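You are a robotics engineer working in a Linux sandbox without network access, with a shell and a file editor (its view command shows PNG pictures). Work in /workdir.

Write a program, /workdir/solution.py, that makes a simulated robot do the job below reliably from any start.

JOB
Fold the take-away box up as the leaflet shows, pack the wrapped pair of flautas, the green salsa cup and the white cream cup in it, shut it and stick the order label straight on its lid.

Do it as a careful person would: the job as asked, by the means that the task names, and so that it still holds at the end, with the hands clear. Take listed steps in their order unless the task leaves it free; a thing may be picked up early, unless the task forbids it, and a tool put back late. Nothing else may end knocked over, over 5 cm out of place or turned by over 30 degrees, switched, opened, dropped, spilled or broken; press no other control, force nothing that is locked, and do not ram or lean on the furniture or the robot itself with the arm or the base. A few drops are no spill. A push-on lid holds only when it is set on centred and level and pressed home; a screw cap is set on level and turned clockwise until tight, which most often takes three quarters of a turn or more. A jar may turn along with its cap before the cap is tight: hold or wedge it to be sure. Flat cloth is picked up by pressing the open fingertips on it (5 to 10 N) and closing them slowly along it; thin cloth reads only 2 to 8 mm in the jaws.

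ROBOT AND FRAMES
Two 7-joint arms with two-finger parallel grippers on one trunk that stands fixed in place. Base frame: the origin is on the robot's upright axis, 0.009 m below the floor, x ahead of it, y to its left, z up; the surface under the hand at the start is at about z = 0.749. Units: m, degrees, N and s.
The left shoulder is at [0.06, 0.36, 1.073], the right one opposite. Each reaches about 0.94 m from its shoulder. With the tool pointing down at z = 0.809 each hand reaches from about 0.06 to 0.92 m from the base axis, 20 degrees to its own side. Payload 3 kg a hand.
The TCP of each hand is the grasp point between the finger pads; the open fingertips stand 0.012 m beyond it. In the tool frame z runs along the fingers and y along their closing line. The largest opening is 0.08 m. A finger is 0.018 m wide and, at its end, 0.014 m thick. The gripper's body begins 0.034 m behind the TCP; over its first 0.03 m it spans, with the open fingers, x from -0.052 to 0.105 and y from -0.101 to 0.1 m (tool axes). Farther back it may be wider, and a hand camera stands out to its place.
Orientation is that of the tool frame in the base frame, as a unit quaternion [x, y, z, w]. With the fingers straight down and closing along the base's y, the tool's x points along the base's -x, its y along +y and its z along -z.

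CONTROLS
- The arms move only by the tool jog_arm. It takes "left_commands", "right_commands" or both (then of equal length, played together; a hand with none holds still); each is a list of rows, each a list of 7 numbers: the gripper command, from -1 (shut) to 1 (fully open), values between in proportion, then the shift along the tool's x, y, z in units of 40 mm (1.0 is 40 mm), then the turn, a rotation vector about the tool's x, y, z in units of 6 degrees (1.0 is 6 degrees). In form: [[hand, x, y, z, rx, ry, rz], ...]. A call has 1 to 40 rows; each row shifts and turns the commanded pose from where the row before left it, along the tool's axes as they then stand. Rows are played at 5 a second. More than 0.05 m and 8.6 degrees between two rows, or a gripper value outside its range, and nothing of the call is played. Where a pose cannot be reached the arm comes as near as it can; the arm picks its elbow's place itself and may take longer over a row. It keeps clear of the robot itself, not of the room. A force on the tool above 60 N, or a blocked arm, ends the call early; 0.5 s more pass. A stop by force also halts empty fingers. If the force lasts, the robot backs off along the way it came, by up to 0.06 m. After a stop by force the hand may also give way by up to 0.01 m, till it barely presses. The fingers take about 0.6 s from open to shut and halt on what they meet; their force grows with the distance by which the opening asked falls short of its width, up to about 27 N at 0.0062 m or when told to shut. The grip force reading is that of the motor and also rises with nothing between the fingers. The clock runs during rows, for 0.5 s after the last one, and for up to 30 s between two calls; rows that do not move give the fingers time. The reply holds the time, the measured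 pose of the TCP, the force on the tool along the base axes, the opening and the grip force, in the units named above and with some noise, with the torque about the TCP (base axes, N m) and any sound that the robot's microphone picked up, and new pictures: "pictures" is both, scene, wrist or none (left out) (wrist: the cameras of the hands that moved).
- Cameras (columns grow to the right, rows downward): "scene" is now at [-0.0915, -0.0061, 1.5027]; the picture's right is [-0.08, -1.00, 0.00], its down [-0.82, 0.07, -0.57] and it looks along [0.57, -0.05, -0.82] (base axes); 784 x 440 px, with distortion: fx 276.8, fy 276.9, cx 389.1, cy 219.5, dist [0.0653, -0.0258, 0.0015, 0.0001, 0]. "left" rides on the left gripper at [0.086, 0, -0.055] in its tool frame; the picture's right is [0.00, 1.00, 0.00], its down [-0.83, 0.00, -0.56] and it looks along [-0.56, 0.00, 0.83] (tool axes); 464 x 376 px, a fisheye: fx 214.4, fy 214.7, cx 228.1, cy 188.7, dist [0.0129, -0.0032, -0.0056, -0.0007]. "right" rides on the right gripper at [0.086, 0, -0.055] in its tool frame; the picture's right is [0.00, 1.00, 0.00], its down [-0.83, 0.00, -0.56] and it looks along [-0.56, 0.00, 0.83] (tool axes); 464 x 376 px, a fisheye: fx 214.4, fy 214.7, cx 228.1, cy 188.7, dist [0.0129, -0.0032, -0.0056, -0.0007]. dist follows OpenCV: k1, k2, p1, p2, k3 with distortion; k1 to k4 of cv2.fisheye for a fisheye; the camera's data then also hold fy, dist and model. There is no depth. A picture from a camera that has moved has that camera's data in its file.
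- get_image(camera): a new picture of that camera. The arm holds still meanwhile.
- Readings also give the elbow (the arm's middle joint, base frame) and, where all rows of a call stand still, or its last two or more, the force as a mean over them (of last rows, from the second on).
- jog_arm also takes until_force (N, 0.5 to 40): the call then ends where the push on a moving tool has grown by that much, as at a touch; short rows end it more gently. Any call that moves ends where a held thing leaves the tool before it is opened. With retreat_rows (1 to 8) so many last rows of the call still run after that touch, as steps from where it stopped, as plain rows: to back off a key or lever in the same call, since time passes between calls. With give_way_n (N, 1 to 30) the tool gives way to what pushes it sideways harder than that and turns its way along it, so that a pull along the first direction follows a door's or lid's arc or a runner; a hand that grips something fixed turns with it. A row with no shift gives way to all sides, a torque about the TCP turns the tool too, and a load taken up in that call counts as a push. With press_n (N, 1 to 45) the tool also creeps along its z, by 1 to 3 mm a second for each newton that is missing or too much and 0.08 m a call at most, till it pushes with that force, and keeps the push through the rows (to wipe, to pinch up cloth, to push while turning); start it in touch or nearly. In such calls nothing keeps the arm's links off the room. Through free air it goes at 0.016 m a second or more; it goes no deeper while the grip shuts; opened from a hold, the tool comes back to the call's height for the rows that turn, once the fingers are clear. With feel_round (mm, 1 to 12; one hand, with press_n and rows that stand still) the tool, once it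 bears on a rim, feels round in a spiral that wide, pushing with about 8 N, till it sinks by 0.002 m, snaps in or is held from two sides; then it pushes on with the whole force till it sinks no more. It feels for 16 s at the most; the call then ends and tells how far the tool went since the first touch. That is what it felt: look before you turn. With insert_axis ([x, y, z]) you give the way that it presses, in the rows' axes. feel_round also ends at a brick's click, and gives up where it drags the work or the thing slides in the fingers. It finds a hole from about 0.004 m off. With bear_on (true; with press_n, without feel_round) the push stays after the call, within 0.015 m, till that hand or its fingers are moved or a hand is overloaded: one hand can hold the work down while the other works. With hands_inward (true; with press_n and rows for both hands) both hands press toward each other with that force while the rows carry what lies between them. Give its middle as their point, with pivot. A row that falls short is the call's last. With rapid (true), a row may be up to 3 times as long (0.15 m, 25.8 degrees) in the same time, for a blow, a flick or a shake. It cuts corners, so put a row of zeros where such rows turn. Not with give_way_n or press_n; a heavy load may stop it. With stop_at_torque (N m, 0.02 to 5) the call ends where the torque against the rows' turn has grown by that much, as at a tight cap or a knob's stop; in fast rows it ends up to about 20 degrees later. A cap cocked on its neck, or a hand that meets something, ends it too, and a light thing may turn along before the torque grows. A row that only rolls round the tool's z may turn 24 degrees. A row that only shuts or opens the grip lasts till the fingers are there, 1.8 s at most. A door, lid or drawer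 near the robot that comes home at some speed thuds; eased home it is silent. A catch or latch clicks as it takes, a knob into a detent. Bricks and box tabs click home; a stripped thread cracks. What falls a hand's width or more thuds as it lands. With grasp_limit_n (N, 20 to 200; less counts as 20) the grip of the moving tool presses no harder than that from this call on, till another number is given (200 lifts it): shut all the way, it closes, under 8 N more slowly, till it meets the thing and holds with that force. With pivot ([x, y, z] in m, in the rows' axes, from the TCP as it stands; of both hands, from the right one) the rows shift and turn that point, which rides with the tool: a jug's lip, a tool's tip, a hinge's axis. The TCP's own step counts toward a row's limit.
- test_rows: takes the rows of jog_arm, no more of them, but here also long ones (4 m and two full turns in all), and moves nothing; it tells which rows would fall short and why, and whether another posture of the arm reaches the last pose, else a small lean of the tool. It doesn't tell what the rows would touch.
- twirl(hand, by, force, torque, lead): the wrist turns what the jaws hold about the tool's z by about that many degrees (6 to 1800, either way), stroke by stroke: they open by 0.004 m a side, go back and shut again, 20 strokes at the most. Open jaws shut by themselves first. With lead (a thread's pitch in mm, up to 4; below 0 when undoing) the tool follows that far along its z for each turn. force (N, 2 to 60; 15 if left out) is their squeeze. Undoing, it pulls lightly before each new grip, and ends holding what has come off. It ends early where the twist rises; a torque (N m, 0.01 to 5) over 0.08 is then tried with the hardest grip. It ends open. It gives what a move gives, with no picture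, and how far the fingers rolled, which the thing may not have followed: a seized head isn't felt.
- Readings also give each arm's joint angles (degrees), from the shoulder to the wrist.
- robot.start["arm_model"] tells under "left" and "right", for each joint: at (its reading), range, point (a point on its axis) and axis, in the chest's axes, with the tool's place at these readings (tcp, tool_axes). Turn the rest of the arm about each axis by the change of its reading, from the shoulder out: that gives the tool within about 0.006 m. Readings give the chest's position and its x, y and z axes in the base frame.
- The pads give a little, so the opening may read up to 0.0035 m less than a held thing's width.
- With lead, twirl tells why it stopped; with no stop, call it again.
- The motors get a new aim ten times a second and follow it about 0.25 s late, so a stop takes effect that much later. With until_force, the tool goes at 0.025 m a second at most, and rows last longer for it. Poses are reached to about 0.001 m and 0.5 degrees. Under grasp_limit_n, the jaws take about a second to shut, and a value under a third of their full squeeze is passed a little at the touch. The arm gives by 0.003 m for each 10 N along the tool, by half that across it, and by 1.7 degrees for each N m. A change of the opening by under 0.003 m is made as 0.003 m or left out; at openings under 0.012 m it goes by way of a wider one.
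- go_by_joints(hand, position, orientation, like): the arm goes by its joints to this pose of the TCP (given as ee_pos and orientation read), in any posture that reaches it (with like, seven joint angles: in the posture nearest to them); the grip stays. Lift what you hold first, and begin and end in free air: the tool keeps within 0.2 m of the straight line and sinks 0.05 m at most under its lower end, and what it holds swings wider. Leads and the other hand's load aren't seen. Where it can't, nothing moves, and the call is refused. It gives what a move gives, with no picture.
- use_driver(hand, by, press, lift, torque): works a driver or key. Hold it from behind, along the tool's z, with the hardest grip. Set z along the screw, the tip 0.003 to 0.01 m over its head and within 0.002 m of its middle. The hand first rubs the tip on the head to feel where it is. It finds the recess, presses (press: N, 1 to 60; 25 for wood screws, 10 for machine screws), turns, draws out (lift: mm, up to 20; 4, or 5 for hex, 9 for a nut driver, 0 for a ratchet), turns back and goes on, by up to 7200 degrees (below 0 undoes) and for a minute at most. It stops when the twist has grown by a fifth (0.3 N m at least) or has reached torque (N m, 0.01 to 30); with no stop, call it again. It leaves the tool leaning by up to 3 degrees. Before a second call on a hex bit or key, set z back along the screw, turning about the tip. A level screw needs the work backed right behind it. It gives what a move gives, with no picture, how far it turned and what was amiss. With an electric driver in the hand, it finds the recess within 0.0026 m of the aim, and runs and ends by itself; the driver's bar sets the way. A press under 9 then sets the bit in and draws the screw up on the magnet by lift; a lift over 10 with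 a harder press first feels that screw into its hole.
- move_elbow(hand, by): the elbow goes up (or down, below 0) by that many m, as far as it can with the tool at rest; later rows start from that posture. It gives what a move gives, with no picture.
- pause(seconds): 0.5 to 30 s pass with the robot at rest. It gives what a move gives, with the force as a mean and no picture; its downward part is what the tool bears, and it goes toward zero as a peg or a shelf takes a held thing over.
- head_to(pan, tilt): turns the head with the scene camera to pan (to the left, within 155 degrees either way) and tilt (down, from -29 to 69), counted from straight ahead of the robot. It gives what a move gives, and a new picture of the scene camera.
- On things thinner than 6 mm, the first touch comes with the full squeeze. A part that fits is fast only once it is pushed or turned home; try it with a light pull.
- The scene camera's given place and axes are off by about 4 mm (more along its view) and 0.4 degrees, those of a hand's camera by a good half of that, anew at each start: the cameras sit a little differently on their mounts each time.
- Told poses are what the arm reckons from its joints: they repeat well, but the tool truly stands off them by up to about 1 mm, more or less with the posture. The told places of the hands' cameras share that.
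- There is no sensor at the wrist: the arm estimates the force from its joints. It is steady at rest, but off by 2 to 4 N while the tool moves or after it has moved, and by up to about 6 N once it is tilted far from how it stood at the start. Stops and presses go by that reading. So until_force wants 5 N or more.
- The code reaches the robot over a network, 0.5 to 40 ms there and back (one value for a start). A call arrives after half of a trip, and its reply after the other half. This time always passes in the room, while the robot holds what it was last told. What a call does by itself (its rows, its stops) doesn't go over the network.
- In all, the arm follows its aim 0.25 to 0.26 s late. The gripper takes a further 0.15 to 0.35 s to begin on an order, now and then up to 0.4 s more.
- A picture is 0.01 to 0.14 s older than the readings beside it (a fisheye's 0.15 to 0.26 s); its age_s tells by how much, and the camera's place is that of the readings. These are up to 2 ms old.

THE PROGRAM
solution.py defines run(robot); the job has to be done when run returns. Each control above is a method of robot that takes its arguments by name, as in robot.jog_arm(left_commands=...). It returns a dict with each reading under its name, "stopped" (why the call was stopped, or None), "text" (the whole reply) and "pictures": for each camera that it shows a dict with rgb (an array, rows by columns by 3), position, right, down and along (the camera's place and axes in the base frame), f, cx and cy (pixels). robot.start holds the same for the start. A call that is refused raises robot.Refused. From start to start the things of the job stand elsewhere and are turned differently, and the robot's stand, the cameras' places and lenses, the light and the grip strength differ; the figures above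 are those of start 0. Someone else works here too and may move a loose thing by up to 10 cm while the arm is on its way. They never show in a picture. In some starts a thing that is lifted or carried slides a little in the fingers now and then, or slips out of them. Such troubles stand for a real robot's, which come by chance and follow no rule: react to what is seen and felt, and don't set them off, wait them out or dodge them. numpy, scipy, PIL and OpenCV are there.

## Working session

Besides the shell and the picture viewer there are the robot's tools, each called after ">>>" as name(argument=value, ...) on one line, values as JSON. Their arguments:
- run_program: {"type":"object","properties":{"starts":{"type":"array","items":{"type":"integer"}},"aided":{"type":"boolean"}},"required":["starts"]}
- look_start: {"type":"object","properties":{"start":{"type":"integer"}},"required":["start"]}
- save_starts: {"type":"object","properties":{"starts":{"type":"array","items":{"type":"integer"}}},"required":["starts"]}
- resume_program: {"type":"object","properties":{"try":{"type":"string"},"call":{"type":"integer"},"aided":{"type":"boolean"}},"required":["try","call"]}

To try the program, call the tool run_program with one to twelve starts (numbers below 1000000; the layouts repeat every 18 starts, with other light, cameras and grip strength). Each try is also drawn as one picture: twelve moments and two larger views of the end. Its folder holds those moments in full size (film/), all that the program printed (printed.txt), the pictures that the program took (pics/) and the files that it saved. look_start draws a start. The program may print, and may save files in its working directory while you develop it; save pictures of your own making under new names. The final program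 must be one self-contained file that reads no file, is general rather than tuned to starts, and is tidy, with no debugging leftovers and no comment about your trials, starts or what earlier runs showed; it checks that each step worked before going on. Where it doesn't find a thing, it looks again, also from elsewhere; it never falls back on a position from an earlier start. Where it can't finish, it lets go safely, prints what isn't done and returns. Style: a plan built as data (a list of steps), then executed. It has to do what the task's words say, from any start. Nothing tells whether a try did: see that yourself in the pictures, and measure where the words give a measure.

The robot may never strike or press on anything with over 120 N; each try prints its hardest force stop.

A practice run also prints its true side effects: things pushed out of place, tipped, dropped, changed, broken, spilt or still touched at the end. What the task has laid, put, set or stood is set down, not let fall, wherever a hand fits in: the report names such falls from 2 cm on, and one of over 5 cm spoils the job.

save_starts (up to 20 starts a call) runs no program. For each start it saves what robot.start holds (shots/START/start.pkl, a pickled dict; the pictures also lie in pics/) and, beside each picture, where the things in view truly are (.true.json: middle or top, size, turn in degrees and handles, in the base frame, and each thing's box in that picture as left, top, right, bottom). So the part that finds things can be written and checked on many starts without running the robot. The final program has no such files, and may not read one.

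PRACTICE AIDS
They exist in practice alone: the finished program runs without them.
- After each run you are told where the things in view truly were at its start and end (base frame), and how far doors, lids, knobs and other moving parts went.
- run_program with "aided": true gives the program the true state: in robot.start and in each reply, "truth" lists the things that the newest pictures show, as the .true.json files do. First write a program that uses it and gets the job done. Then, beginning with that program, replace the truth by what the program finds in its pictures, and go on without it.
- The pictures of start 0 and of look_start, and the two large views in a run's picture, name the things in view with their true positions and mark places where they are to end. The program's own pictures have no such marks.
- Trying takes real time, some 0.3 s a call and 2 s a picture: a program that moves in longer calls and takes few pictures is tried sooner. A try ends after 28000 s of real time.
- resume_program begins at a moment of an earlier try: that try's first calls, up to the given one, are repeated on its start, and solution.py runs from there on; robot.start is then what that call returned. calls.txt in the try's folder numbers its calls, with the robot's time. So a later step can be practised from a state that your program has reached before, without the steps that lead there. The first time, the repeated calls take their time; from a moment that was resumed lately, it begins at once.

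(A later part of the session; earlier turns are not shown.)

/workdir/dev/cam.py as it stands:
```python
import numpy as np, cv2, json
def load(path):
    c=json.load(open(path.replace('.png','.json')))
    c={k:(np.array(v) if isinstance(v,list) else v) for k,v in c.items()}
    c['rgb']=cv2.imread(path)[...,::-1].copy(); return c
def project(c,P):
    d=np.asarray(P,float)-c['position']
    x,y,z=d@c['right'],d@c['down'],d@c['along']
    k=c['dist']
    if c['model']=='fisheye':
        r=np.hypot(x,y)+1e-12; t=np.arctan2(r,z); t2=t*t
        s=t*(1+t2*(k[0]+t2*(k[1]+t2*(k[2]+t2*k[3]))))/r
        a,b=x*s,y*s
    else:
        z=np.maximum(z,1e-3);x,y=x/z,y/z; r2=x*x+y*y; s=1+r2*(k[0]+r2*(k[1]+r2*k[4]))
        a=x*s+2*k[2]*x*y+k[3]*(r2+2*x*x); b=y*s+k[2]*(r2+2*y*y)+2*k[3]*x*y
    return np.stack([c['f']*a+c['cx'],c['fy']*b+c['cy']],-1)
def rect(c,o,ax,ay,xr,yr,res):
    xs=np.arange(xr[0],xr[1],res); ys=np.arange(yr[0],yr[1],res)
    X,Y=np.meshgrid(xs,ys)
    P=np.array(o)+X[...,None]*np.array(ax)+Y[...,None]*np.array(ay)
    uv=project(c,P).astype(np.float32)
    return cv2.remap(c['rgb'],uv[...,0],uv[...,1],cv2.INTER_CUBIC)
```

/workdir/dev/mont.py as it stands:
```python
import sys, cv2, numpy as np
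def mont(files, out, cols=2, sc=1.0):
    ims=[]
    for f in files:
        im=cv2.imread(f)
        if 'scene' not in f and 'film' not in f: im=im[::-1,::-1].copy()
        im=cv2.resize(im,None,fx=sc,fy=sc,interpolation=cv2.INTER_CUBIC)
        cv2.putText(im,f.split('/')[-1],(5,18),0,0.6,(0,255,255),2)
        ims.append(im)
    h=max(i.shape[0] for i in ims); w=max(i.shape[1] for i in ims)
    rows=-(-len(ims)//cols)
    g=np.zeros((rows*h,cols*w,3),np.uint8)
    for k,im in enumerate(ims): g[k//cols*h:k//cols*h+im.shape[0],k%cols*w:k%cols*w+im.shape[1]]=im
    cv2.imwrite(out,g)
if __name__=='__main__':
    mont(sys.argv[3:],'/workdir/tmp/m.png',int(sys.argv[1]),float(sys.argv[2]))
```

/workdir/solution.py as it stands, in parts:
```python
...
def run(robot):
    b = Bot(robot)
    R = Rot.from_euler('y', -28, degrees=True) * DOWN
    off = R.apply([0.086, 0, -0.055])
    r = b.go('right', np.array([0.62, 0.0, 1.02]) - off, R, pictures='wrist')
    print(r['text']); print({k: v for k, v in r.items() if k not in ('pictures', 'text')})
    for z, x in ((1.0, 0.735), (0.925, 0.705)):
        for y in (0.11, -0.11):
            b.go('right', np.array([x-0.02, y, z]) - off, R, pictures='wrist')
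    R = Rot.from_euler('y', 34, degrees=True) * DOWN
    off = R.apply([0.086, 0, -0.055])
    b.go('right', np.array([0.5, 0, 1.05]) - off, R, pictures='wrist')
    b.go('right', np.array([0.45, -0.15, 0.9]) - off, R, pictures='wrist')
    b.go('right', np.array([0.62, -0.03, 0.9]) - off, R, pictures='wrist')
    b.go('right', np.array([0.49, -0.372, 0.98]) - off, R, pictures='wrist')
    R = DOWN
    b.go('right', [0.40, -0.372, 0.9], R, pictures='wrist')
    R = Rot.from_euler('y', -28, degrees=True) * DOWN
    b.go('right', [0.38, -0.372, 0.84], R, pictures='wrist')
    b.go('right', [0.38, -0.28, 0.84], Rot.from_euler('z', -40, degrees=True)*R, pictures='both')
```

View /workdir/tmp/m.png

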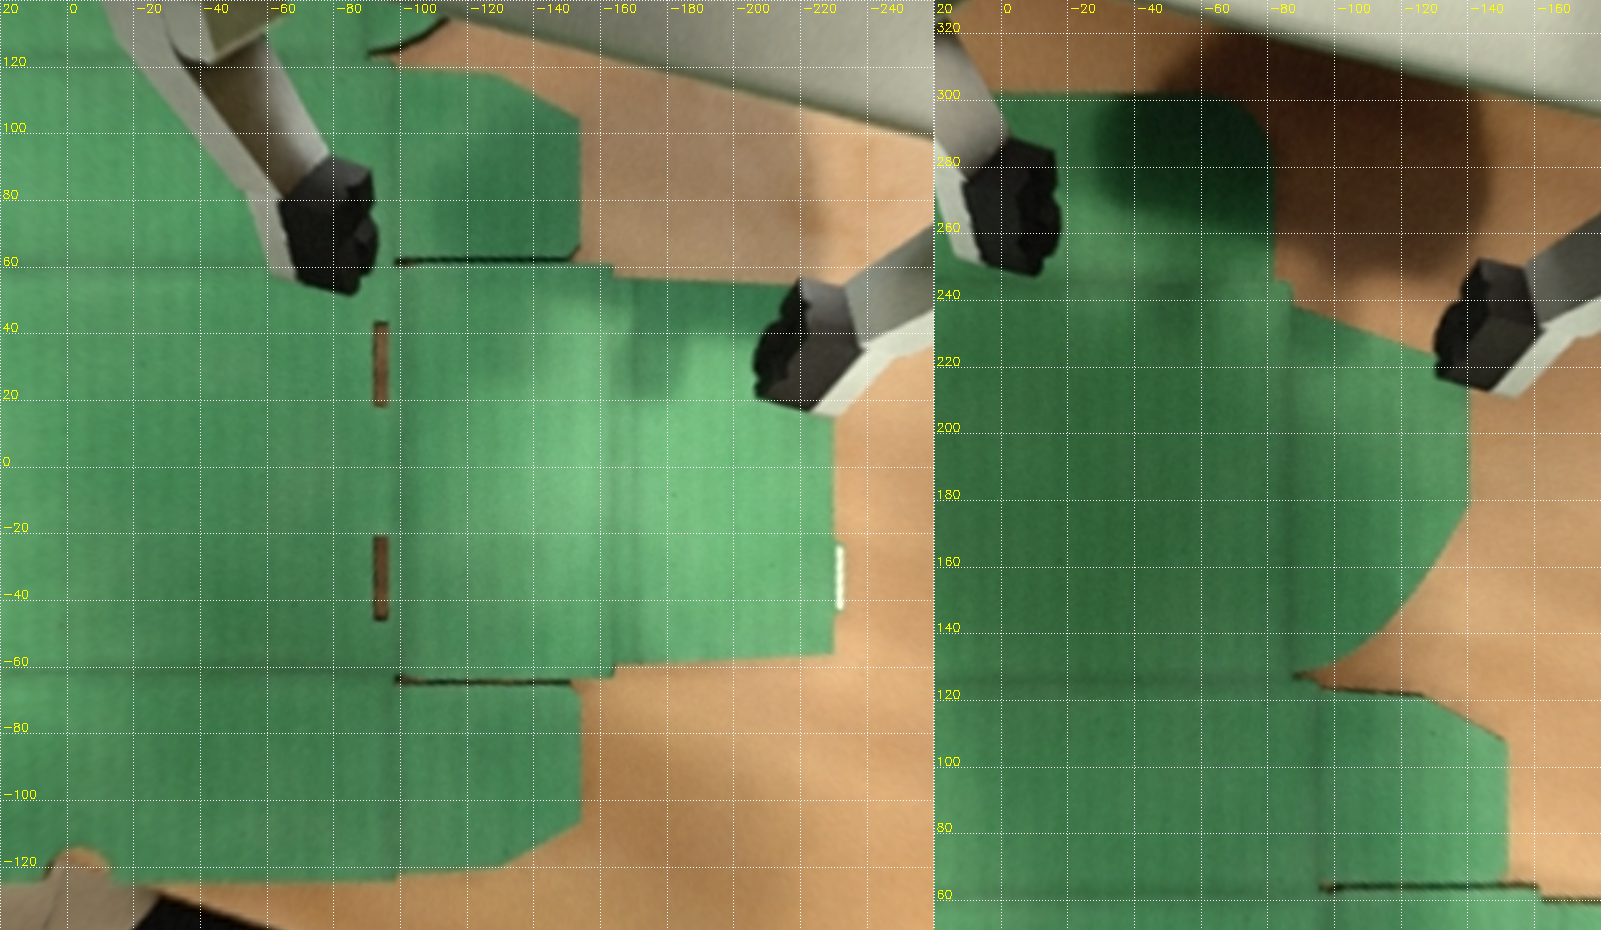

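```bash
cd /workdir && cat > dev/r2.py <<'EOF'
import sys; sys.path.insert(0,'dev')
from cam import *
import pickle
ims=[]
for i in range(18):
    c=pickle.load(open(f'shots/{i}/start.pkl','rb'))['pictures']['scene']
    z=json.load(open(f'shots/{i}/pics/000_scene.true.json'))['things'][0]['foot_top_z'][0]
    im=rect(c,[0,0,z],[0,-1,0],[-1,0,0],(-0.72,0.78),(-1.05,-0.15),0.0033)
    cv2.putText(im,str(i),(5,20),0,0.7,(255,255,0),2)
    cv2.drawMarker(im,(int(0.72/.0033),int(0.55/.0033)),(255,0,0),0,8)
    ims.append(im)
ims+= [ims[0]*0]*2
cv2.imwrite('tmp/m.png',np.vstack([np.hstack(ims[k:k+4]) for k in range(0,20,4)])[...,::-1])
EOF
python3 dev/r2.py
```

```text
(no output)
```

View /workdir/tmp/m.png

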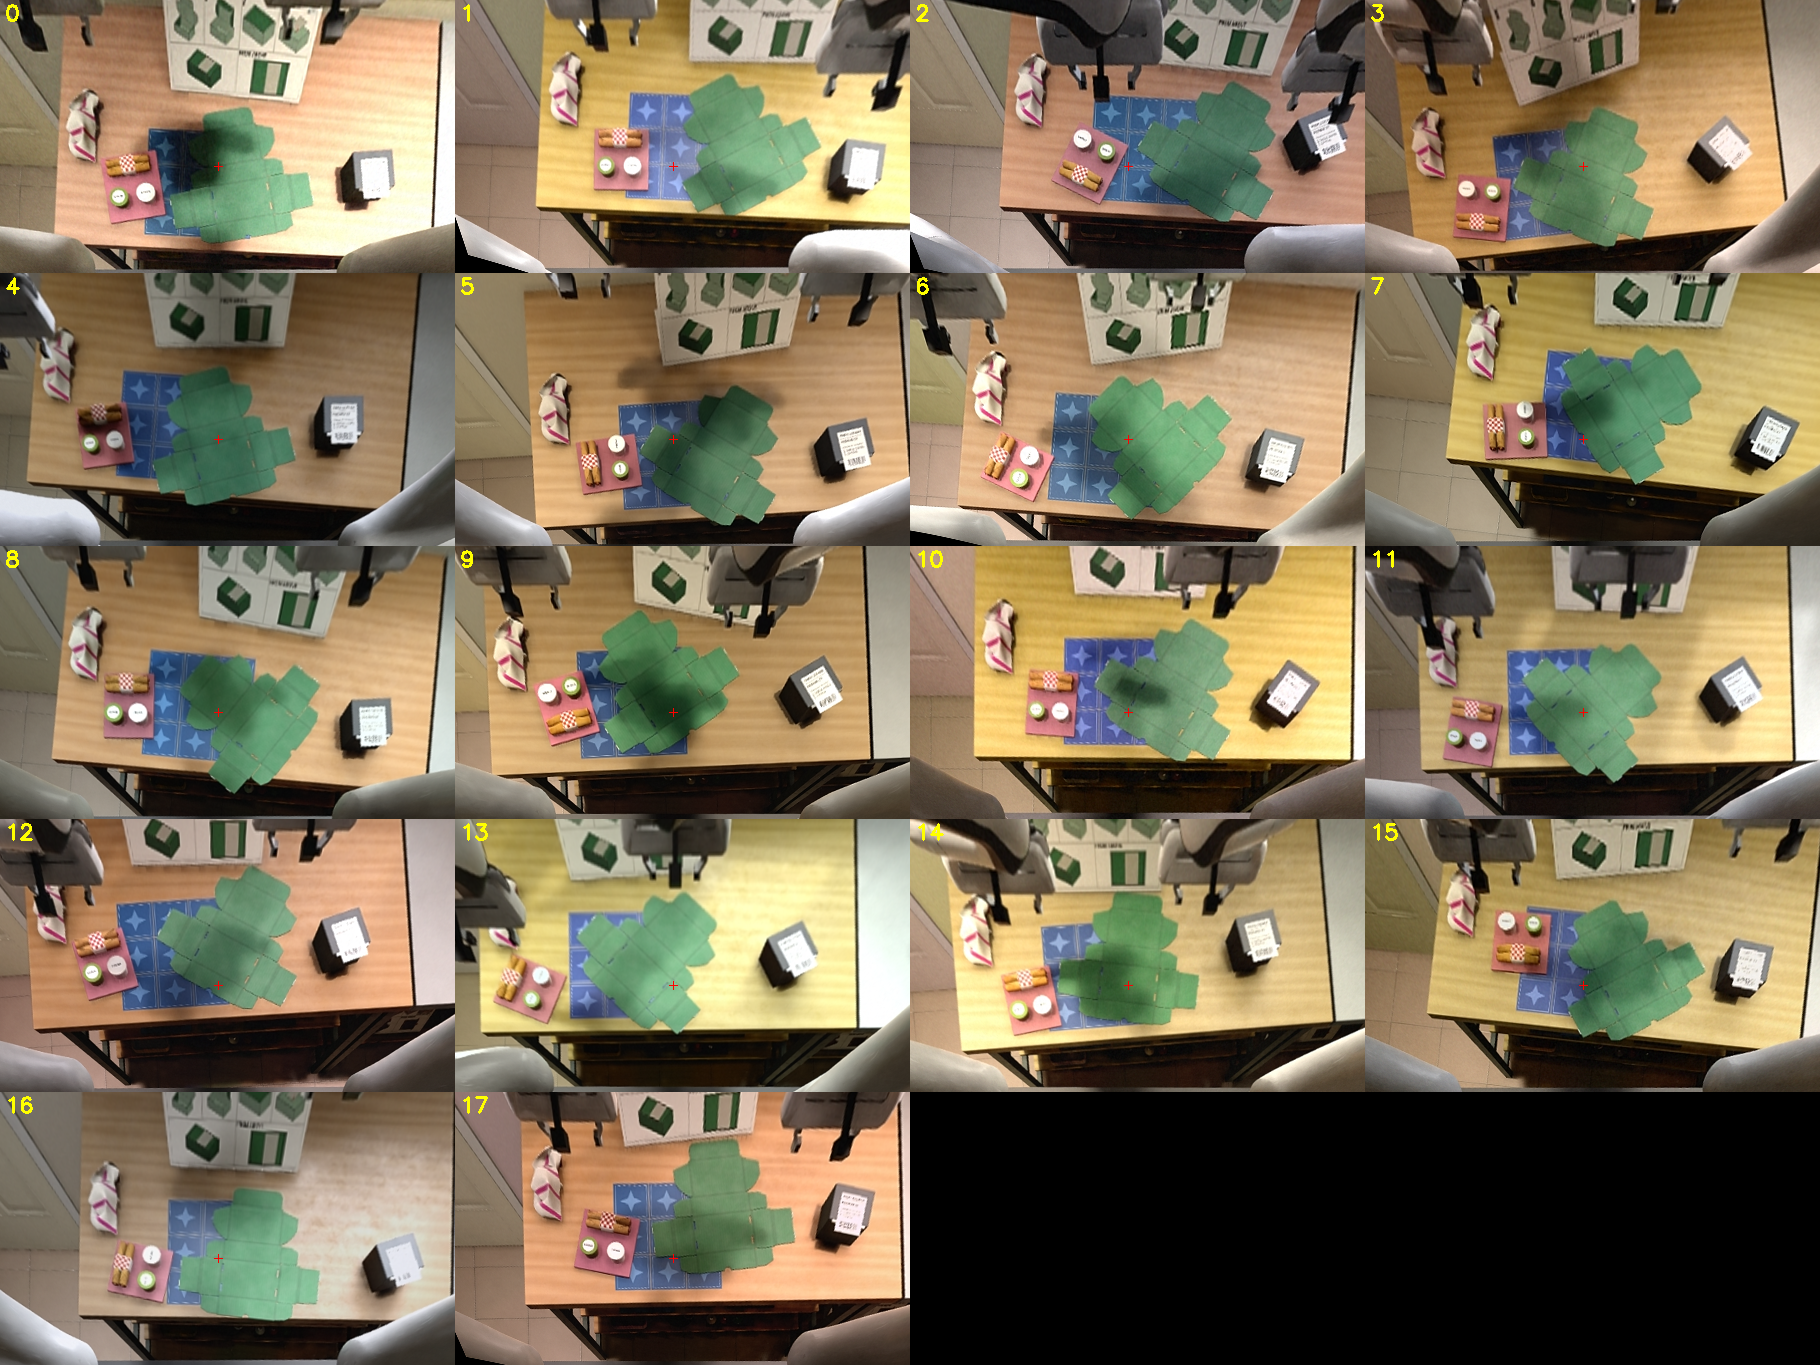

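```bash
cd /workdir && cat > dev/lib1.py <<'EOF'
import numpy as np, cv2, time, pickle
from scipy.spatial.transform import Rotation as Rot, Slerp
np.set_printoptions(precision=1, suppress=True, linewidth=200)
DOWN = Rot.from_quat([0, 1, 0, 0])
def rx(a): return Rot.from_euler('x', a, degrees=True)
def ry(a): return Rot.from_euler('y', a, degrees=True)
def rz(a): return Rot.from_euler('z', a, degrees=True)
def pose(r, h): return np.array(r[h + '_ee_pos']), Rot.from_quat(r[h + '_orientation'])
def rows_between(p0, R0, p1, R1, g, n):
    out = []
    rv = (R0.inv() * R1).as_rotvec() / n
    R = R0
    for i in range(n):
        d = R.inv().apply((p1 - p0) / n)
        out.append([g, *(d / 0.04), *(np.degrees(rv) / 6)])
        R = R * Rot.from_rotvec(rv)
    return [[float(v) for v in r] for r in out]
class Bot:
    """positions in mm in the box frame, of the point `tip` (tool mm)"""
    def __init__(s, robot):
        s.robot = robot; s.last = robot.start; s.o = np.zeros(3); s.F = rz(0); s.g = {'left': 1, 'right': 1}
    def frame(s, x, y, z, yaw): s.o = np.array([x, y, z]); s.F = rz(yaw)
    def where(s, h, tip=(0, 0, 12)):
        p, R = pose(s.last, h)
        return s.F.inv().apply(p + R.apply(np.array(tip) / 1000) - s.o) * 1000
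    def path(s, h, pts, g=None, step=45, tip=(0, 0, 12), wait=0, **kw):
        if g is not None: s.g[h] = g
        p0, R0 = pose(s.last, h); rows = []
        for p, R in pts:
            R = s.F * R; p = s.o + s.F.apply(np.array(p, float) / 1000) - R.apply(np.array(tip) / 1000)
            n = max(1, int(np.ceil(max(np.linalg.norm(p - p0) * 1000 / step, np.degrees((R0.inv() * R).magnitude()) / 8))))
            rows += rows_between(p0, R0, p, R, s.g[h], n); p0, R0 = p, R
        rows += [[s.g[h], 0, 0, 0, 0, 0, 0]] * wait
        for k in range(0, len(rows), 40):
            s.last = s.robot.jog_arm(**{h + '_commands': rows[k:k + 40]}, **kw)
        print('t%.1f' % s.last['t'], h, np.array(pts[-1][0], float), '->', s.where(h, tip), 'ang err %.1f' % np.degrees((pose(s.last, h)[1].inv() * R).magnitude()), 'F', s.last['left_force'], s.last['right_force'], s.last['stopped'] or '', s.extra())
        return s.last
    def extra(s):
        known = ('t:', 'left_', 'right_', 'chest', 'head', 'left joints', 'right joints')
        return ' | '.join(l for l in s.last['text'].split('\n') if not l.startswith(known))
    def go(s, h, p, R, **kw): return s.path(h, [(p, R)], **kw)
    def truth(s):
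        o = []
        for t in s.last.get('truth', []):
            if t['name'] == 'take-away box': o.append('box %s %s tilt %s' % (t['centre'], t['yaw'], t['tilt']))
            if 'now' in t: o.append('%s=%g' % (''.join(w[0] for w in t['name'].split()[2:]).upper(), t['now']))
        print('    ', ' '.join(o))
EOF
cat dev/lib1.py > solution.py; cat >> solution.py <<'EOF'
def run(robot):
    b = Bot(robot); b.frame(0.506, -0.002, 0.7395, -6); b.truth()
    RL = rz(-90) * DOWN
    RR = rz(90) * DOWN
    b.go('left', [0, 120, 170], RL, g=-1)
    b.go('right', [0, -60, 200], rx(45) * RR, g=-1, pictures='wrist')
    b.go('left', [0, 120, 170], DOWN, g=-1)
    b.go('right', [0, -30, 170], rx(50) * RR, g=1, wait=3, pictures='both')
    b.go('left', [0, 200, 150], RL)
    b.go('right', [-137, -40, 30], DOWN, g=-1)
    b.go('right', [-137, -40, -10], DOWN, step=2, until_force=5)
    b.last = robot.pause(seconds=1); print(b.where('right'), b.last['right_force'])
    for z in (2, 1, 0, -1, -2, -3):
        b.go('right', [-137, -40, z], DOWN)
    b.last = robot.pause(seconds=1); print(b.where('right'), b.last['right_force'])
    b.go('left', [0, 150, 100], rx(-30) * RL); print(b.where('right'))
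    for k in range(3):
        b.last = robot.jog_arm(right_commands=[[-1,0,0,0,0,0,0]]*2); print(b.where('right'), b.last['right_force'])
    b.go('right', [-137, -40, 0.5], DOWN)
    b.go('left', [20, 80, 20], rx(-30) * RL)
    b.go('left', [20, 80, 0], rx(-30) * RL, step=2, until_force=5)
    b.last = robot.jog_arm(left_commands=[[-1,0,0,0,0,0,0]]*4, press_n=15, bear_on=True, insert_axis=list((rx(-30) * RL).inv().apply([0,0,-1])), pictures='both'); print(b.where('left'), b.last['text'])
    b.truth()
EOF
```

```text
(no output)
```

>>> run_program(starts=[14], aided=true)

```text
start 14: the program ran to its end; ended at 37 s after 23 calls; force stops 0; side effects: order box is still touched; picture: runs/004_start14/film.png
truly, at the start (base frame, m): take-away box middle [0.506, -0.002, 0.741], turned -96.0 degrees; wrapped pair of flautas middle [0.502, 0.328, 0.76], turned -78.0 degrees; take-away box inside top [0.509, -0.003, 0.743], turned -96.0 degrees; green salsa cup middle [0.4, 0.346, 0.76], turned -78.0 degrees; white cream cup middle [0.415, 0.272, 0.76], turned -78.0 degrees; order label middle [0.583, -0.401, 0.815], turned -75.0 degrees; take-away box right wall top middle [0.487, -0.166, 0.741], turned to 0.0 degrees (shut 90.0, open 0.0); take-away box right outer wall middle [0.491, -0.131, 0.741], turned to 0.0 degrees (shut 90.0, open 0.0); take-away box right inner wall middle [0.483, -0.2, 0.741], turned to 0.0 degrees (shut 90.0, open 0.0); take-away box left inner wall middle [0.528, 0.196, 0.741], turned to 0.0 degrees (shut 90.0, open 0.0); pink prep board middle [0.447, 0.317, 0.743], turned -78.0 degrees; take-away box right back ear middle [0.583, -0.134, 0.741], turned to 0.0 degrees (shut 90.0, open 0.0); take-away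 box left wall top middle [0.524, 0.162, 0.741], turned to 0.0 degrees (shut 90.0, open 0.0); take-away box left outer wall middle [0.52, 0.127, 0.741], turned to 0.0 degrees (shut 90.0, open 0.0); take-away box right front ear middle [0.401, -0.113, 0.741], turned to -0.0 degrees (shut 90.0, open 0.0); take-away box left front ear middle [0.428, 0.13, 0.741], turned to -0.0 degrees (shut 90.0, open 0.0)
truly, at the end (base frame, m): take-away box middle [0.506, -0.002, 0.741], turned -97.0 degrees; wrapped pair of flautas middle [0.502, 0.328, 0.76], turned -78.0 degrees; green salsa cup middle [0.4, 0.346, 0.76], turned -78.0 degrees; white cream cup middle [0.415, 0.272, 0.76], turned -78.0 degrees; take-away box left outer wall middle [0.52, 0.127, 0.741], turned to 0.0 degrees (shut 90.0, open 0.0); take-away box front wall middle [0.414, 0.008, 0.741], turned to 0.0 degrees (shut 90.0, open 0.0); take-away box left back ear middle [0.611, 0.109, 0.741], turned to 0.0 degrees (shut 90.0, open 0.0); take-away box left wall top middle [0.524, 0.162, 0.741], turned to -0.0 degrees (shut 90.0, open 0.0); take-away box right front ear middle [0.401, -0.113, 0.741], turned to 0.0 degrees (shut 90.0, open 0.0); take-away box back wall middle [0.598, -0.013, 0.741], turned to 0.0 degrees (shut 90.0, open 0.0); take-away box left inner wall middle [0.528, 0.196, 0.741], turned to -0.0 degrees (shut 90.0, open 0.0); take-away box left front ear middle [0.429, 0.13, 0.741], turned to 0.0 degrees (shut 90.0, open 0.0); take-away box right outer wall middle [0.491, -0.131, 0.741], turned to 0.0 degrees (shut 90.0, open 0.0); take-away box left lid wing middle [0.703, 0.087, 0.741], turned to 0.0 degrees (shut 90.0, open 0.0); take-away box right wall top middle [0.487, -0.166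, 0.741], turned to -0.0 degrees (shut 90.0, open 0.0); take-away box lid middle [0.689, -0.023, 0.741], turned to 0.0 degrees (shut 90.0, open 0.0)
truly, parts that move: take-away box right wall top turns from 90 (shut) to 0 (open) degrees: 0 at the start, 0 to 0 on the way, -0 at the end; take-away box right outer wall turns from 90 (shut) to 0 (open) degrees: 0 at the start, 0 to 0 on the way, 0 at the end; take-away box right inner wall turns from 90 (shut) to 0 (open) degrees: 0 at the start, 0 to 0 on the way, 0 at the end; take-away box left inner wall turns from 90 (shut) to 0 (open) degrees: 0 at the start, 0 to 0 on the way, -0 at the end; take-away box right back ear turns from 90 (shut) to 0 (open) degrees: 0 at the start, 0 to 0 on the way, 0 at the end; take-away box left wall top turns from 90 (shut) to 0 (open) degrees: 0 at the start, 0 to 0 on the way, -0 at the end; take-away box left outer wall turns from 90 (shut) to 0 (open) degrees: 0 at the start, 0 to 0 on the way, 0 at the end; take-away box right front ear turns from 90 (shut) to 0 (open) degrees: -0 at the start, -0 to -0 on the way, 0 at the end
[-137.  -40.    1.] -> [-136.3  -40.2    1.6] ang err 0.4 F [-0.3, -0.2, -0.1] [-0.6, 0.0, 0.5]  
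t23.7 right [-137.  -40.    0.] -> [-136.9  -40.2    0.6] ang err 0.5 F [0.1, -0.5, -0.2] [-0.8, -0.2, -0.3]  
t24.5 right [-137.  -40.   -1.] -> [-137.   -40.2    0.5] ang err 0.1 F [0.1, -0.5, -0.2] [-2.3, -1.1, 5.8]  
t25.2 right [-137.  -40.   -2.] -> [-137.1  -40.1    0.5] ang err 0.1 F [0.2, -0.5, -0.3] [-4.2, -5.5, 15.2]  
t25.9 right [-137.  -40.   -3.] -> [-137.1  -40.1    0.5] ang err 0.1 F [0.1, -0.5, -0.2] [-5.8, -7.6, 24.0]  
[-137.1  -40.1    0.5] [-5.9, -7.7, 24.3]
t28.9 left [  0. 150. 100.] -> [  0.2 150.2 100.3] ang err 0.3 F [1.6, -0.1, 1.6] [-5.5, -7.5, 23.7]  
[-137.1  -40.1    0.5]
[-137.1  -40.1    0.5] [-5.8, -7.5, 24.1]
[-137.1  -40.1    0.5] [-5.8, -7.7, 24.1]
[-137.1  -40.1    0.5] [-5.7, -7.6, 24.3]
t32.4 right [-137.   -40.     0.5] -> [-137.   -40.1    0.5] ang err 0.2 F [1.9, 0.0, 1.5] [-5.8, -9.2, 24.0]  
t33.5 left [20. 80. 20.] -> [20.3 79.9 20.1] ang err 0.4 F [3.2, 0.8, 1.6] [-7.0, -7.8, 24.0]  
t35.8 left [20. 80.  0.] -> [20.1 80.   7.9] ang err 0.2 F [3.0, 1.8, 4.4] [-1.4, -0.3, 0.6] stopped in row 9 (left hand): the force on the tool changed by as much as was asked; the commanded pose now lies on the row's line, as far along as the tool got stopped in row 9 (left hand): the force on the tool changed by as much as was asked; the commanded pose now lies on the row's line, as far along as the tool got
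[20.1 80.   7.6] t: 37.1
left_ee_pos: [0.535, 0.0814, 0.7575]
left_orientation: [0.718, 0.646, -0.192, 0.172]
left_force: [-0.8, 1.9, 16.7]
left_mean force: [0.12, 1.87, 13.64]
left_still pressing with: 15
left_moment: [0.09, 0.28, -0.26]
left_gripper_width: 0.0
left_grasp_force: 41.7
left_joint angles: [3.2, 36.9, 24.7, 125.3, 51.1, 18.2, -122.3]
left_elbow: [0.3068, 0.312, 1.281]
right_ee_pos: [0.3653, -0.0276, 0.7521]
right_orientation: [0.051, 0.999, -0.001, 0.0]
right_force: [-1.3, -0.1, 0.5]
right_mean force: [-1.38, -0.23, 0.39]
right_moment: [-0.03, 0.11, 0.01]
right_gripper_width: 0.0
right_grasp_force: 41.7
right_joint angles: [79.6, 29.8, -24.3, 140.4, 44.8, 16.8, 20.5]
right_elbow: [0.133, -0.1471, 1.3099]
left joints allow a turn about the tool's z of: [170.0, -250.0]
chest position: [-0.0004, 0.0, 1.0732]
chest axes: [[1.0, 0.0, 0.0004], [0.0, 1.0, 0.0], [-0.0004, 0.0, 1.0]]
head pan, tilt: [0.7, 51.5]
     box [0.506, -0.002, 0.741] -97.0 tilt 0 LOW=0 FW=0 LBE=0 LWT=-0 RFE=0 BW=0 LIW=-0 LFE=0 ROW=0 LLW=0 RWT=-0
```

```bash
cd /workdir; d=$(ls -d runs/* | tail -1); echo $d; cat $d/printed.txt; ls $d/pics/*.png; tail -1 $d/calls.txt
```

```text
runs/004_start14
     box [0.506, -0.002, 0.741] -96.0 tilt 0 RWT=0 ROW=0 RIW=0 LIW=0 RBE=0 LWT=0 LOW=0 RFE=-0 LFE=-0
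t3.0 left [  0. 120. 170.] -> [  0.5 119.5 169.8] ang err 0.3 F [0.0, 0.1, 0.5] [0.4, 0.0, 0.0]  
t5.9 right [  0. -60. 200.] -> [ -0.4 -59.6 200.6] ang err 0.1 F [-0.1, 0.9, -0.5] [-0.4, -1.8, -0.3]  
t8.8 left [  0. 120. 170.] -> [  0.  119.9 169.7] ang err 0.2 F [-0.7, 0.0, 0.1] [0.2, -1.4, -0.5]  
t10.1 right [  0. -30. 170.] -> [  0.4 -29.9 169.8] ang err 0.3 F [-0.9, 0.2, 0.7] [-0.2, -1.9, -0.3]  
t13.1 left [  0. 200. 150.] -> [  0.2 200.3 150.3] ang err 0.4 F [-0.3, 0.2, 0.6] [-0.5, -2.3, -0.5]  
t16.2 right [-137.  -40.   30.] -> [-136.9  -40.    29.7] ang err 0.2 F [-0.6, -0.3, 0.1] [-0.4, 0.0, -0.5]  
t20.1 right [-137.  -40.  -10.] -> [-136.9  -40.     0.4] ang err 0.2 F [-0.3, -0.2, 0.0] [-0.6, 1.2, 0.8] stopped in row 17 (right hand): the force on the tool changed by as much as was asked; the commanded pose now lies on the row's line, as far along as the tool got stopped in row 17 (right hand): the force on the tool changed by as much as was asked; the commanded pose now lies on the row's line, as far along as the tool got
[-136.7  -39.9    0.5] [-0.4, 0.9, 0.9]
t22.3 right [-137.  -40.    2.] -> [-137.5  -40.3    1.6] ang err 0.4 F [-0.3, -0.2, -0.1] [-0.2, 0.4, 0.6]  
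t23.0 right [-137.  -40.    1.] -> [-136.3  -40.2    1.6] ang err 0.4 F [-0.3, -0.2, -0.1] [-0.6, 0.0, 0.5]  
t23.7 right [-137.  -40.    0.] -> [-136.9  -40.2    0.6] ang err 0.5 F [0.1, -0.5, -0.2] [-0.8, -0.2, -0.3]  
t24.5 right [-137.  -40.   -1.] -> [-137.   -40.2    0.5] ang err 0.1 F [0.1, -0.5, -0.2] [-2.3, -1.1, 5.8]  
t25.2 right [-137.  -40.   -2.] -> [-137.1  -40.1    0.5] ang err 0.1 F [0.2, -0.5, -0.3] [-4.2, -5.5, 15.2]  
t25.9 right [-137.  -40.   -3.] -> [-137.1  -40.1    0.5] ang err 0.1 F [0.1, -0.5, -0.2] [-5.8, -7.6, 24.0]  
[-137.1  -40.1    0.5] [-5.9, -7.7, 24.3]
t28.9 left [  0. 150. 100.] -> [  0.2 150.2 100.3] ang err 0.3 F [1.6, -0.1, 1.6] [-5.5, -7.5, 23.7]  
[-137.1  -40.1    0.5]
[-137.1  -40.1    0.5] [-5.8, -7.5, 24.1]
[-137.1  -40.1    0.5] [-5.8, -7.7, 24.1]
[-137.1  -40.1    0.5] [-5.7, -7.6, 24.3]
t32.4 right [-137.   -40.     0.5] -> [-137.   -40.1    0.5] ang err 0.2 F [1.9, 0.0, 1.5] [-5.8, -9.2, 24.0]  
t33.5 left [20. 80. 20.] -> [20.3 79.9 20.1] ang err 0.4 F [3.2, 0.8, 1.6] [-7.0, -7.8, 24.0]  
t35.8 left [20. 80.  0.] -> [20.1 80.   7.9] ang err 0.2 F [3.0, 1.8, 4.4] [-1.4, -0.3, 0.6] stopped in row 9 (left hand): the force on the tool changed by as much as was asked; the commanded pose now lies on the row's line, as far along as the tool got stopped in row 9 (left hand): the force on the tool changed by as much as was asked; the commanded pose now lies on the row's line, as far along as the tool got
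[20.1 80.   7.6] t: 37.1
left_ee_pos: [0.535, 0.0814, 0.7575]
left_orientation: [0.718, 0.646, -0.192, 0.172]
left_force: [-0.8, 1.9, 16.7]
left_mean force: [0.12, 1.87, 13.64]
left_still pressing with: 15
left_moment: [0.09, 0.28, -0.26]
left_gripper_width: 0.0
left_grasp_force: 41.7
left_joint angles: [3.2, 36.9, 24.7, 125.3, 51.1, 18.2, -122.3]
left_elbow: [0.3068, 0.312, 1.281]
right_ee_pos: [0.3653, -0.0276, 0.7521]
right_orientation: [0.051, 0.999, -0.001, 0.0]
right_force: [-1.3, -0.1, 0.5]
right_mean force: [-1.38, -0.23, 0.39]
right_moment: [-0.03, 0.11, 0.01]
right_gripper_width: 0.0
right_grasp_force: 41.7
right_joint angles: [79.6, 29.8, -24.3, 140.4, 44.8, 16.8, 20.5]
right_elbow: [0.133, -0.1471, 1.3099]
left joints allow a turn about the tool's z of: [170.0, -250.0]
chest position: [-0.0004, 0.0, 1.0732]
chest axes: [[1.0, 0.0, 0.0004], [0.0, 1.0, 0.0], [-0.0004, 0.0, 1.0]]
head pan, tilt: [0.7, 51.5]
     box [0.506, -0.002, 0.741] -97.0 tilt 0 LOW=0 FW=0 LBE=0 LWT=-0 RFE=0 BW=0 LIW=-0 LFE=0 ROW=0 LLW=0 RWT=-0
runs/004_start14/pics/000_left.png
runs/004_start14/pics/000_right.png
runs/004_start14/pics/000_scene.png
runs/004_start14/pics/002_right.png
runs/004_start14/pics/005_right.png
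runs/004_start14/pics/005_scene.png
runs/004_start14/pics/028_left.png
runs/004_start14/pics/028_scene.png
23 37.1 s jog_arm
```

```bash
cd /workdir && python3 dev/mont.py 2 2 runs/004_start14/pics/00{2,5}_right.png
```

```text
(no output)
```

View /workdir/tmp/m.png

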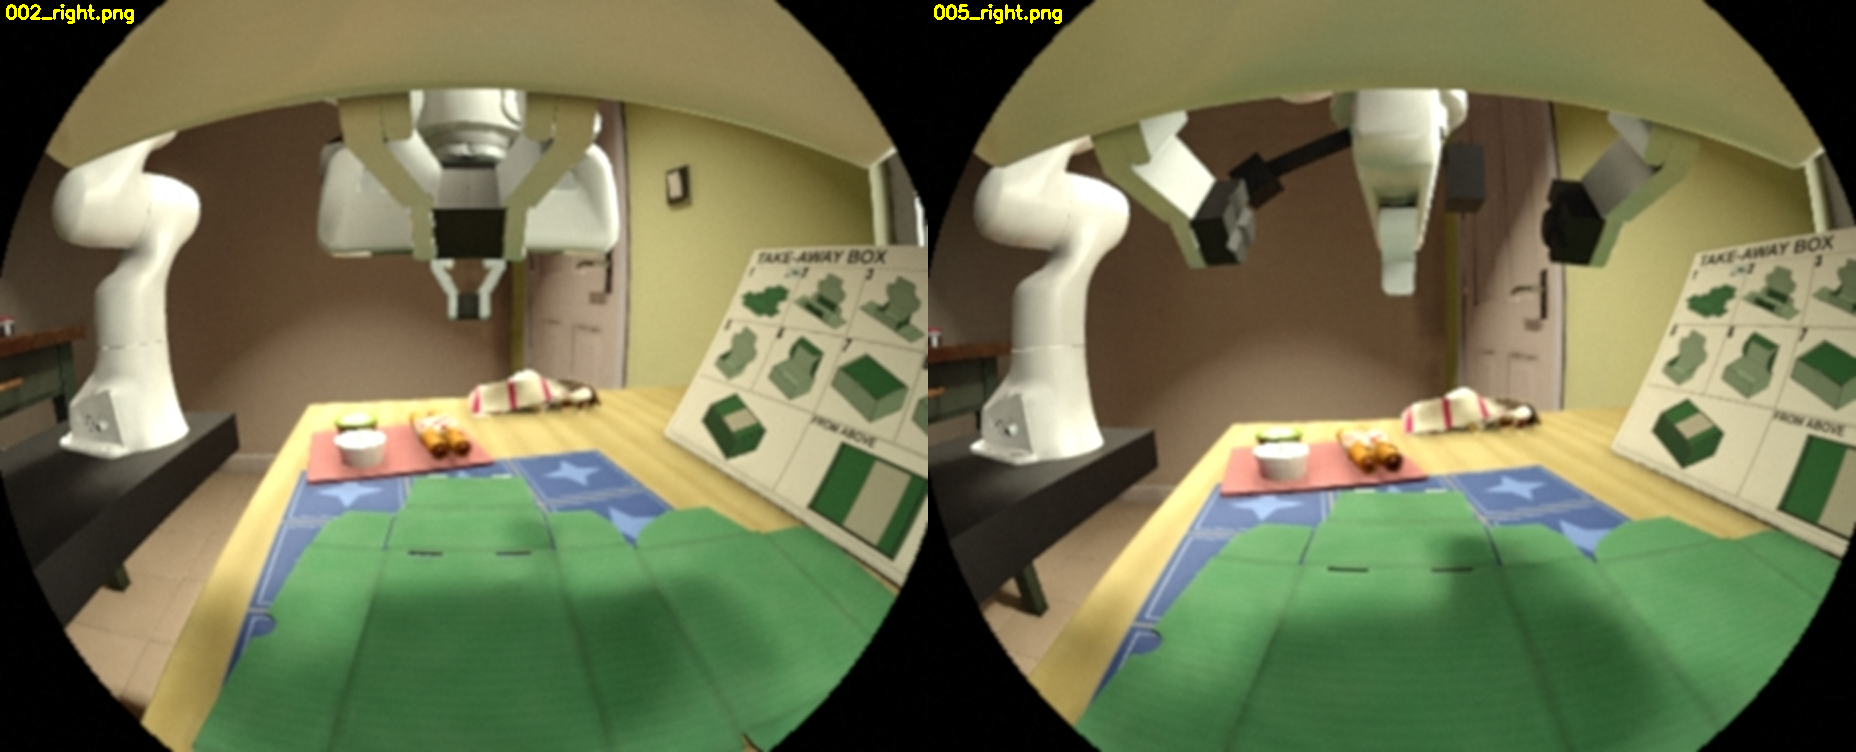

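```bash
cd /workdir && cat > dev/r3.py <<'EOF'
import sys; sys.path.insert(0,'dev')
from cam import *
from lib1 import *
F=rz(-6); o=np.array([0.506,-0.002,0.7395]); outs=[]
def grid(im,xr,yr,res,st=0.01):
    im=im.copy()
    for x in np.arange(np.ceil(xr[0]/st)*st,xr[1]-res,st):
        px=int(round((x-xr[0])/res)); im[::4,px]=(0,255,255); cv2.putText(im,str(int(round(x*1000))),(px+1,12),0,0.33,(255,0,0))
    for y in np.arange(np.ceil(yr[0]/st)*st,yr[1]-res,st):
        px=int(round((y-yr[0])/res)); im[px,::4]=(0,255,255); cv2.putText(im,str(int(round(y*1000))),(2,px-2),0,0.4,(255,255,0))
    return im
for n,R,ax,p in (('002',rz(-90)*DOWN,[0,1,0],[0.5,119.5,169.8]),('005',DOWN,[-1,0,0],[0,119.9,169.7])):
    c=load(f'runs/004_start14/pics/{n}_right.png'); R=F*R
    xr=(-0.12,0.12); yr=(-0.16,0.02); res=0.00028
    outs.append(grid(rect(c,o+F.apply(np.array(p)/1000),R.apply(ax),[0,0,-1],xr,yr,res),xr,yr,res))
cv2.imwrite('tmp/m.png',np.hstack(outs)[...,::-1])
EOF
python3 dev/r3.py; MUJOCO_GL=osmesa python3 -c "
import mujoco
m=mujoco.MjModel.from_xml_string('<mujoco><worldbody><geom size=\"1\"/></worldbody></mujoco>');r=mujoco.Renderer(m)" 2>&1 | tail -1; MUJOCO_GL=egl python3 -c "
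import mujoco
m=mujoco.MjModel.from_xml_string('<mujoco><worldbody><geom size=\"1\"/></worldbody></mujoco>');r=mujoco.Renderer(m)" 2>&1 | tail -1
```

```text
AttributeError: 'NoneType' object has no attribute 'glGetError'
AttributeError: 'NoneType' object has no attribute 'eglQueryString'
```

View /workdir/tmp/m.png

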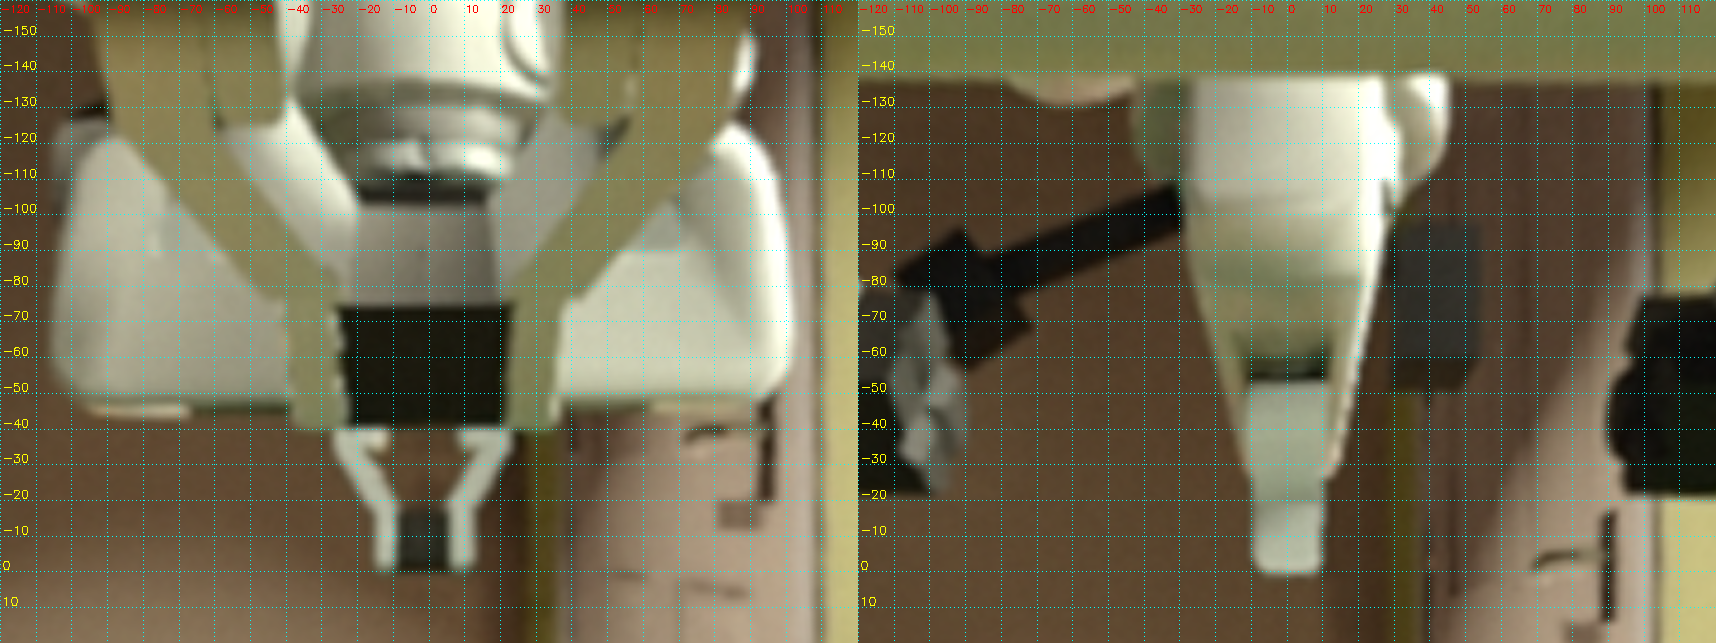

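```bash
cd /workdir && cat > dev/lib2.py <<'EOF'
import numpy as np, cv2, time, pickle
from scipy.spatial.transform import Rotation as Rot, Slerp
np.set_printoptions(precision=1, suppress=True, linewidth=200)
DOWN = Rot.from_quat([0, 1, 0, 0])
def rx(a): return Rot.from_euler('x', a, degrees=True)
def ry(a): return Rot.from_euler('y', a, degrees=True)
def rz(a): return Rot.from_euler('z', a, degrees=True)
def sin(a): return np.sin(np.radians(a))
def cos(a): return np.cos(np.radians(a))
def pose(r, h): return np.array(r[h + '_ee_pos']), Rot.from_quat(r[h + '_orientation'])
def rows_between(p0, R0, p1, R1, g, n):
    out = []
    rv = (R0.inv() * R1).as_rotvec() / n
    R = R0
    for i in range(n):
        d = R.inv().apply((p1 - p0) / n)
        out.append([g, *(d / 0.04), *(np.degrees(rv) / 6)])
        R = R * Rot.from_rotvec(rv)
    return [[float(v) for v in r] for r in out]
LOG = open('log.txt', 'w')
def log(*a): print(*a, file=LOG, flush=True)
class Bot:
    """positions in mm in the box frame, of the point `tip` (tool mm)"""
    def __init__(s, robot):
        s.robot = robot; s.last = robot.start; s.o = np.zeros(3); s.F = rz(0)
        s.g = {h: (1 if s.last[h + '_gripper_width'] > 0.07 else -1) for h in ('left', 'right')}
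        s.sync()
    def sync(s, hands=('left', 'right')):
        if not hasattr(s, 'cmd'): s.cmd = {}
        for h in hands: s.cmd[h] = pose(s.last, h)
    def frame(s, x, y, z, yaw): s.o = np.array([x, y, z]); s.F = rz(yaw)
    def where(s, h, tip=(0, 0, 12)):
        p, R = pose(s.last, h)
        return s.F.inv().apply(p + R.apply(np.array(tip) / 1000) - s.o) * 1000
    def force(s, h): return s.F.inv().apply(s.last.get(h + '_mean force', s.last[h + '_force']))
    def rows(s, h, pts, step=45, tip=(0, 0, 12), turn=8):
        p0, R0 = s.cmd[h]; rows = []; t = np.array(tip) / 1000
        for q, R in pts:
            R = s.F * R; q = s.o + s.F.apply(np.array(q, float) / 1000); q0 = p0 + R0.apply(t)
            n = max(1, int(np.ceil(max(np.linalg.norm(q - q0) * 1000 / step, np.degrees((R0.inv() * R).magnitude()) / turn))))
            rv = (R0.inv() * R).as_rotvec(); Ra = R0
            for i in range(1, n + 1):
                Ri = Ra * Rot.from_rotvec(rv * i / n); pi = q0 + (q - q0) * i / n - Ri.apply(t)
                rows += rows_between(p0, R0, pi, Ri, s.g[h], 1); p0, R0 = pi, Ri
        s.cmd[h] = (p0, R0)
        return rows
    def path(s, h, pts, g=None, step=45, tip=(0, 0, 12), wait=0, turn=8, **kw):
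        if g is not None: s.g[h] = g
        rows = s.rows(h, pts, step, tip, turn) + [[s.g[h], 0, 0, 0, 0, 0, 0]] * wait
        for k in range(0, len(rows), 40):
            s.last = s.robot.jog_arm(**{h + '_commands': rows[k:k + 40]}, **kw)
            if s.last['stopped']: break
        err = np.degrees((pose(s.last, h)[1].inv() * s.cmd[h][1]).magnitude())
        log('t%.1f' % s.last['t'], h[0].upper(), np.array(pts[-1][0], float), '->', s.where(h, tip), 'e%.1f' % err, 'FL', s.force('left'), 'FR', s.force('right'), s.extra())
        if s.last['stopped']: s.sync()
        elif np.linalg.norm(pose(s.last, h)[0] - s.cmd[h][0]) > 0.012 or err > 6: log('   RESYNC', s.last[h + '_joint angles']); s.sync([h])
        return s.last
    def extra(s):
        known = ('t:', 'left_', 'right_', 'chest', 'head', 'left joints', 'right joints')
        return ' | '.join(l[:150] for l in s.last['text'].split('\n') if not l.startswith(known)).replace('the force on the tool changed by as much as was asked; the commanded pose now lies on the row', 'TOUCH')
    def go(s, h, p, R, **kw): return s.path(h, [(p, R)], **kw)
    def look(s, cam='scene'):
        r = s.robot.get_image(camera=cam); s.truth(r); return r
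    def truth(s, r=None):
        o = []
        for t in (r or s.last).get('truth', []):
            if t['name'] == 'take-away box': o.append('box %s %s tilt %s' % (s.F.inv().apply(np.array(t['centre']) - s.o) * 1000, t.get('yaw'), t.get('tilt')))
            if 'now' in t: o.append('%s=%g' % (''.join(w[0] for w in t['name'].split()[2:]).upper(), t['now']))
        log('      ', ' '.join(o[:1] + sorted(o[1:])))
EOF
cat dev/lib2.py > solution.py; cat >> solution.py <<'EOF'
def run(robot):
    b = Bot(robot); b.frame(0.506, -0.002, 0.740, -6.4); b.truth()
    RL = rx(-30) * rz(-90) * DOWN
    b.go('right', [-140, -150, 150], DOWN, g=-1)
    b.go('left', [30, 85, 30], RL, g=-1)
    b.go('left', [30, 85, 0], RL, step=5)
    b.path('right', [([-140, -70, 30], DOWN), ([-140, -70, 10], DOWN)])
    T = (-9, 0, 12)
    b.go('right', [-130, -70, 0.3], DOWN, tip=T, step=3, pictures='scene'); b.truth()
    for u in (-126, -125, -124, -123, -122):
        b.go('right', [u, -70, 0.3], DOWN, tip=T, wait=2)
    def arc(a, r, d=0): return [-61.5 - r * cos(a) - d * sin(a), -70, 1.5 + r * sin(a) - d * cos(a)]
    for a in (3, 6, 10, 15):
        b.go('right', arc(a, 60.5, 1.2), ry(-a * 1.6) * DOWN, tip=T, wait=2, step=2); b.truth()
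    R = ry(-25) * DOWN
    b.go('right', arc(20, 60.5, 1.2), R, tip=T, wait=2, step=2); b.truth()
    b.go('right', arc(20, 58, 5), R, tip=T, wait=2, step=2); b.truth()
    b.go('right', arc(20, 50, 5), R, tip=T, wait=2, step=2); b.truth()
    a0 = 20
    for a in (30, 10, 50, 10, 70, 20, 90, 30, 110, 50, 130, 60, 150, 60):
        b.path('right', [(arc(x, 50, 2), ry(-25 + max(0, x - 90) * 0.4) * DOWN) for x in np.linspace(a0, a, 7)[1:]], tip=T, wait=3); b.truth(); a0 = a
    b.last = robot.pause(seconds=10); b.truth()
    b.look()
EOF
cat > dev/last.sh <<'EOF'
d=$(ls -d /workdir/runs/* | tail -1); echo $d; cat $d/log.txt; tail -5 $d/printed.txt; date
EOF
chmod +x dev/last.sh
```

```text
(no output)
```

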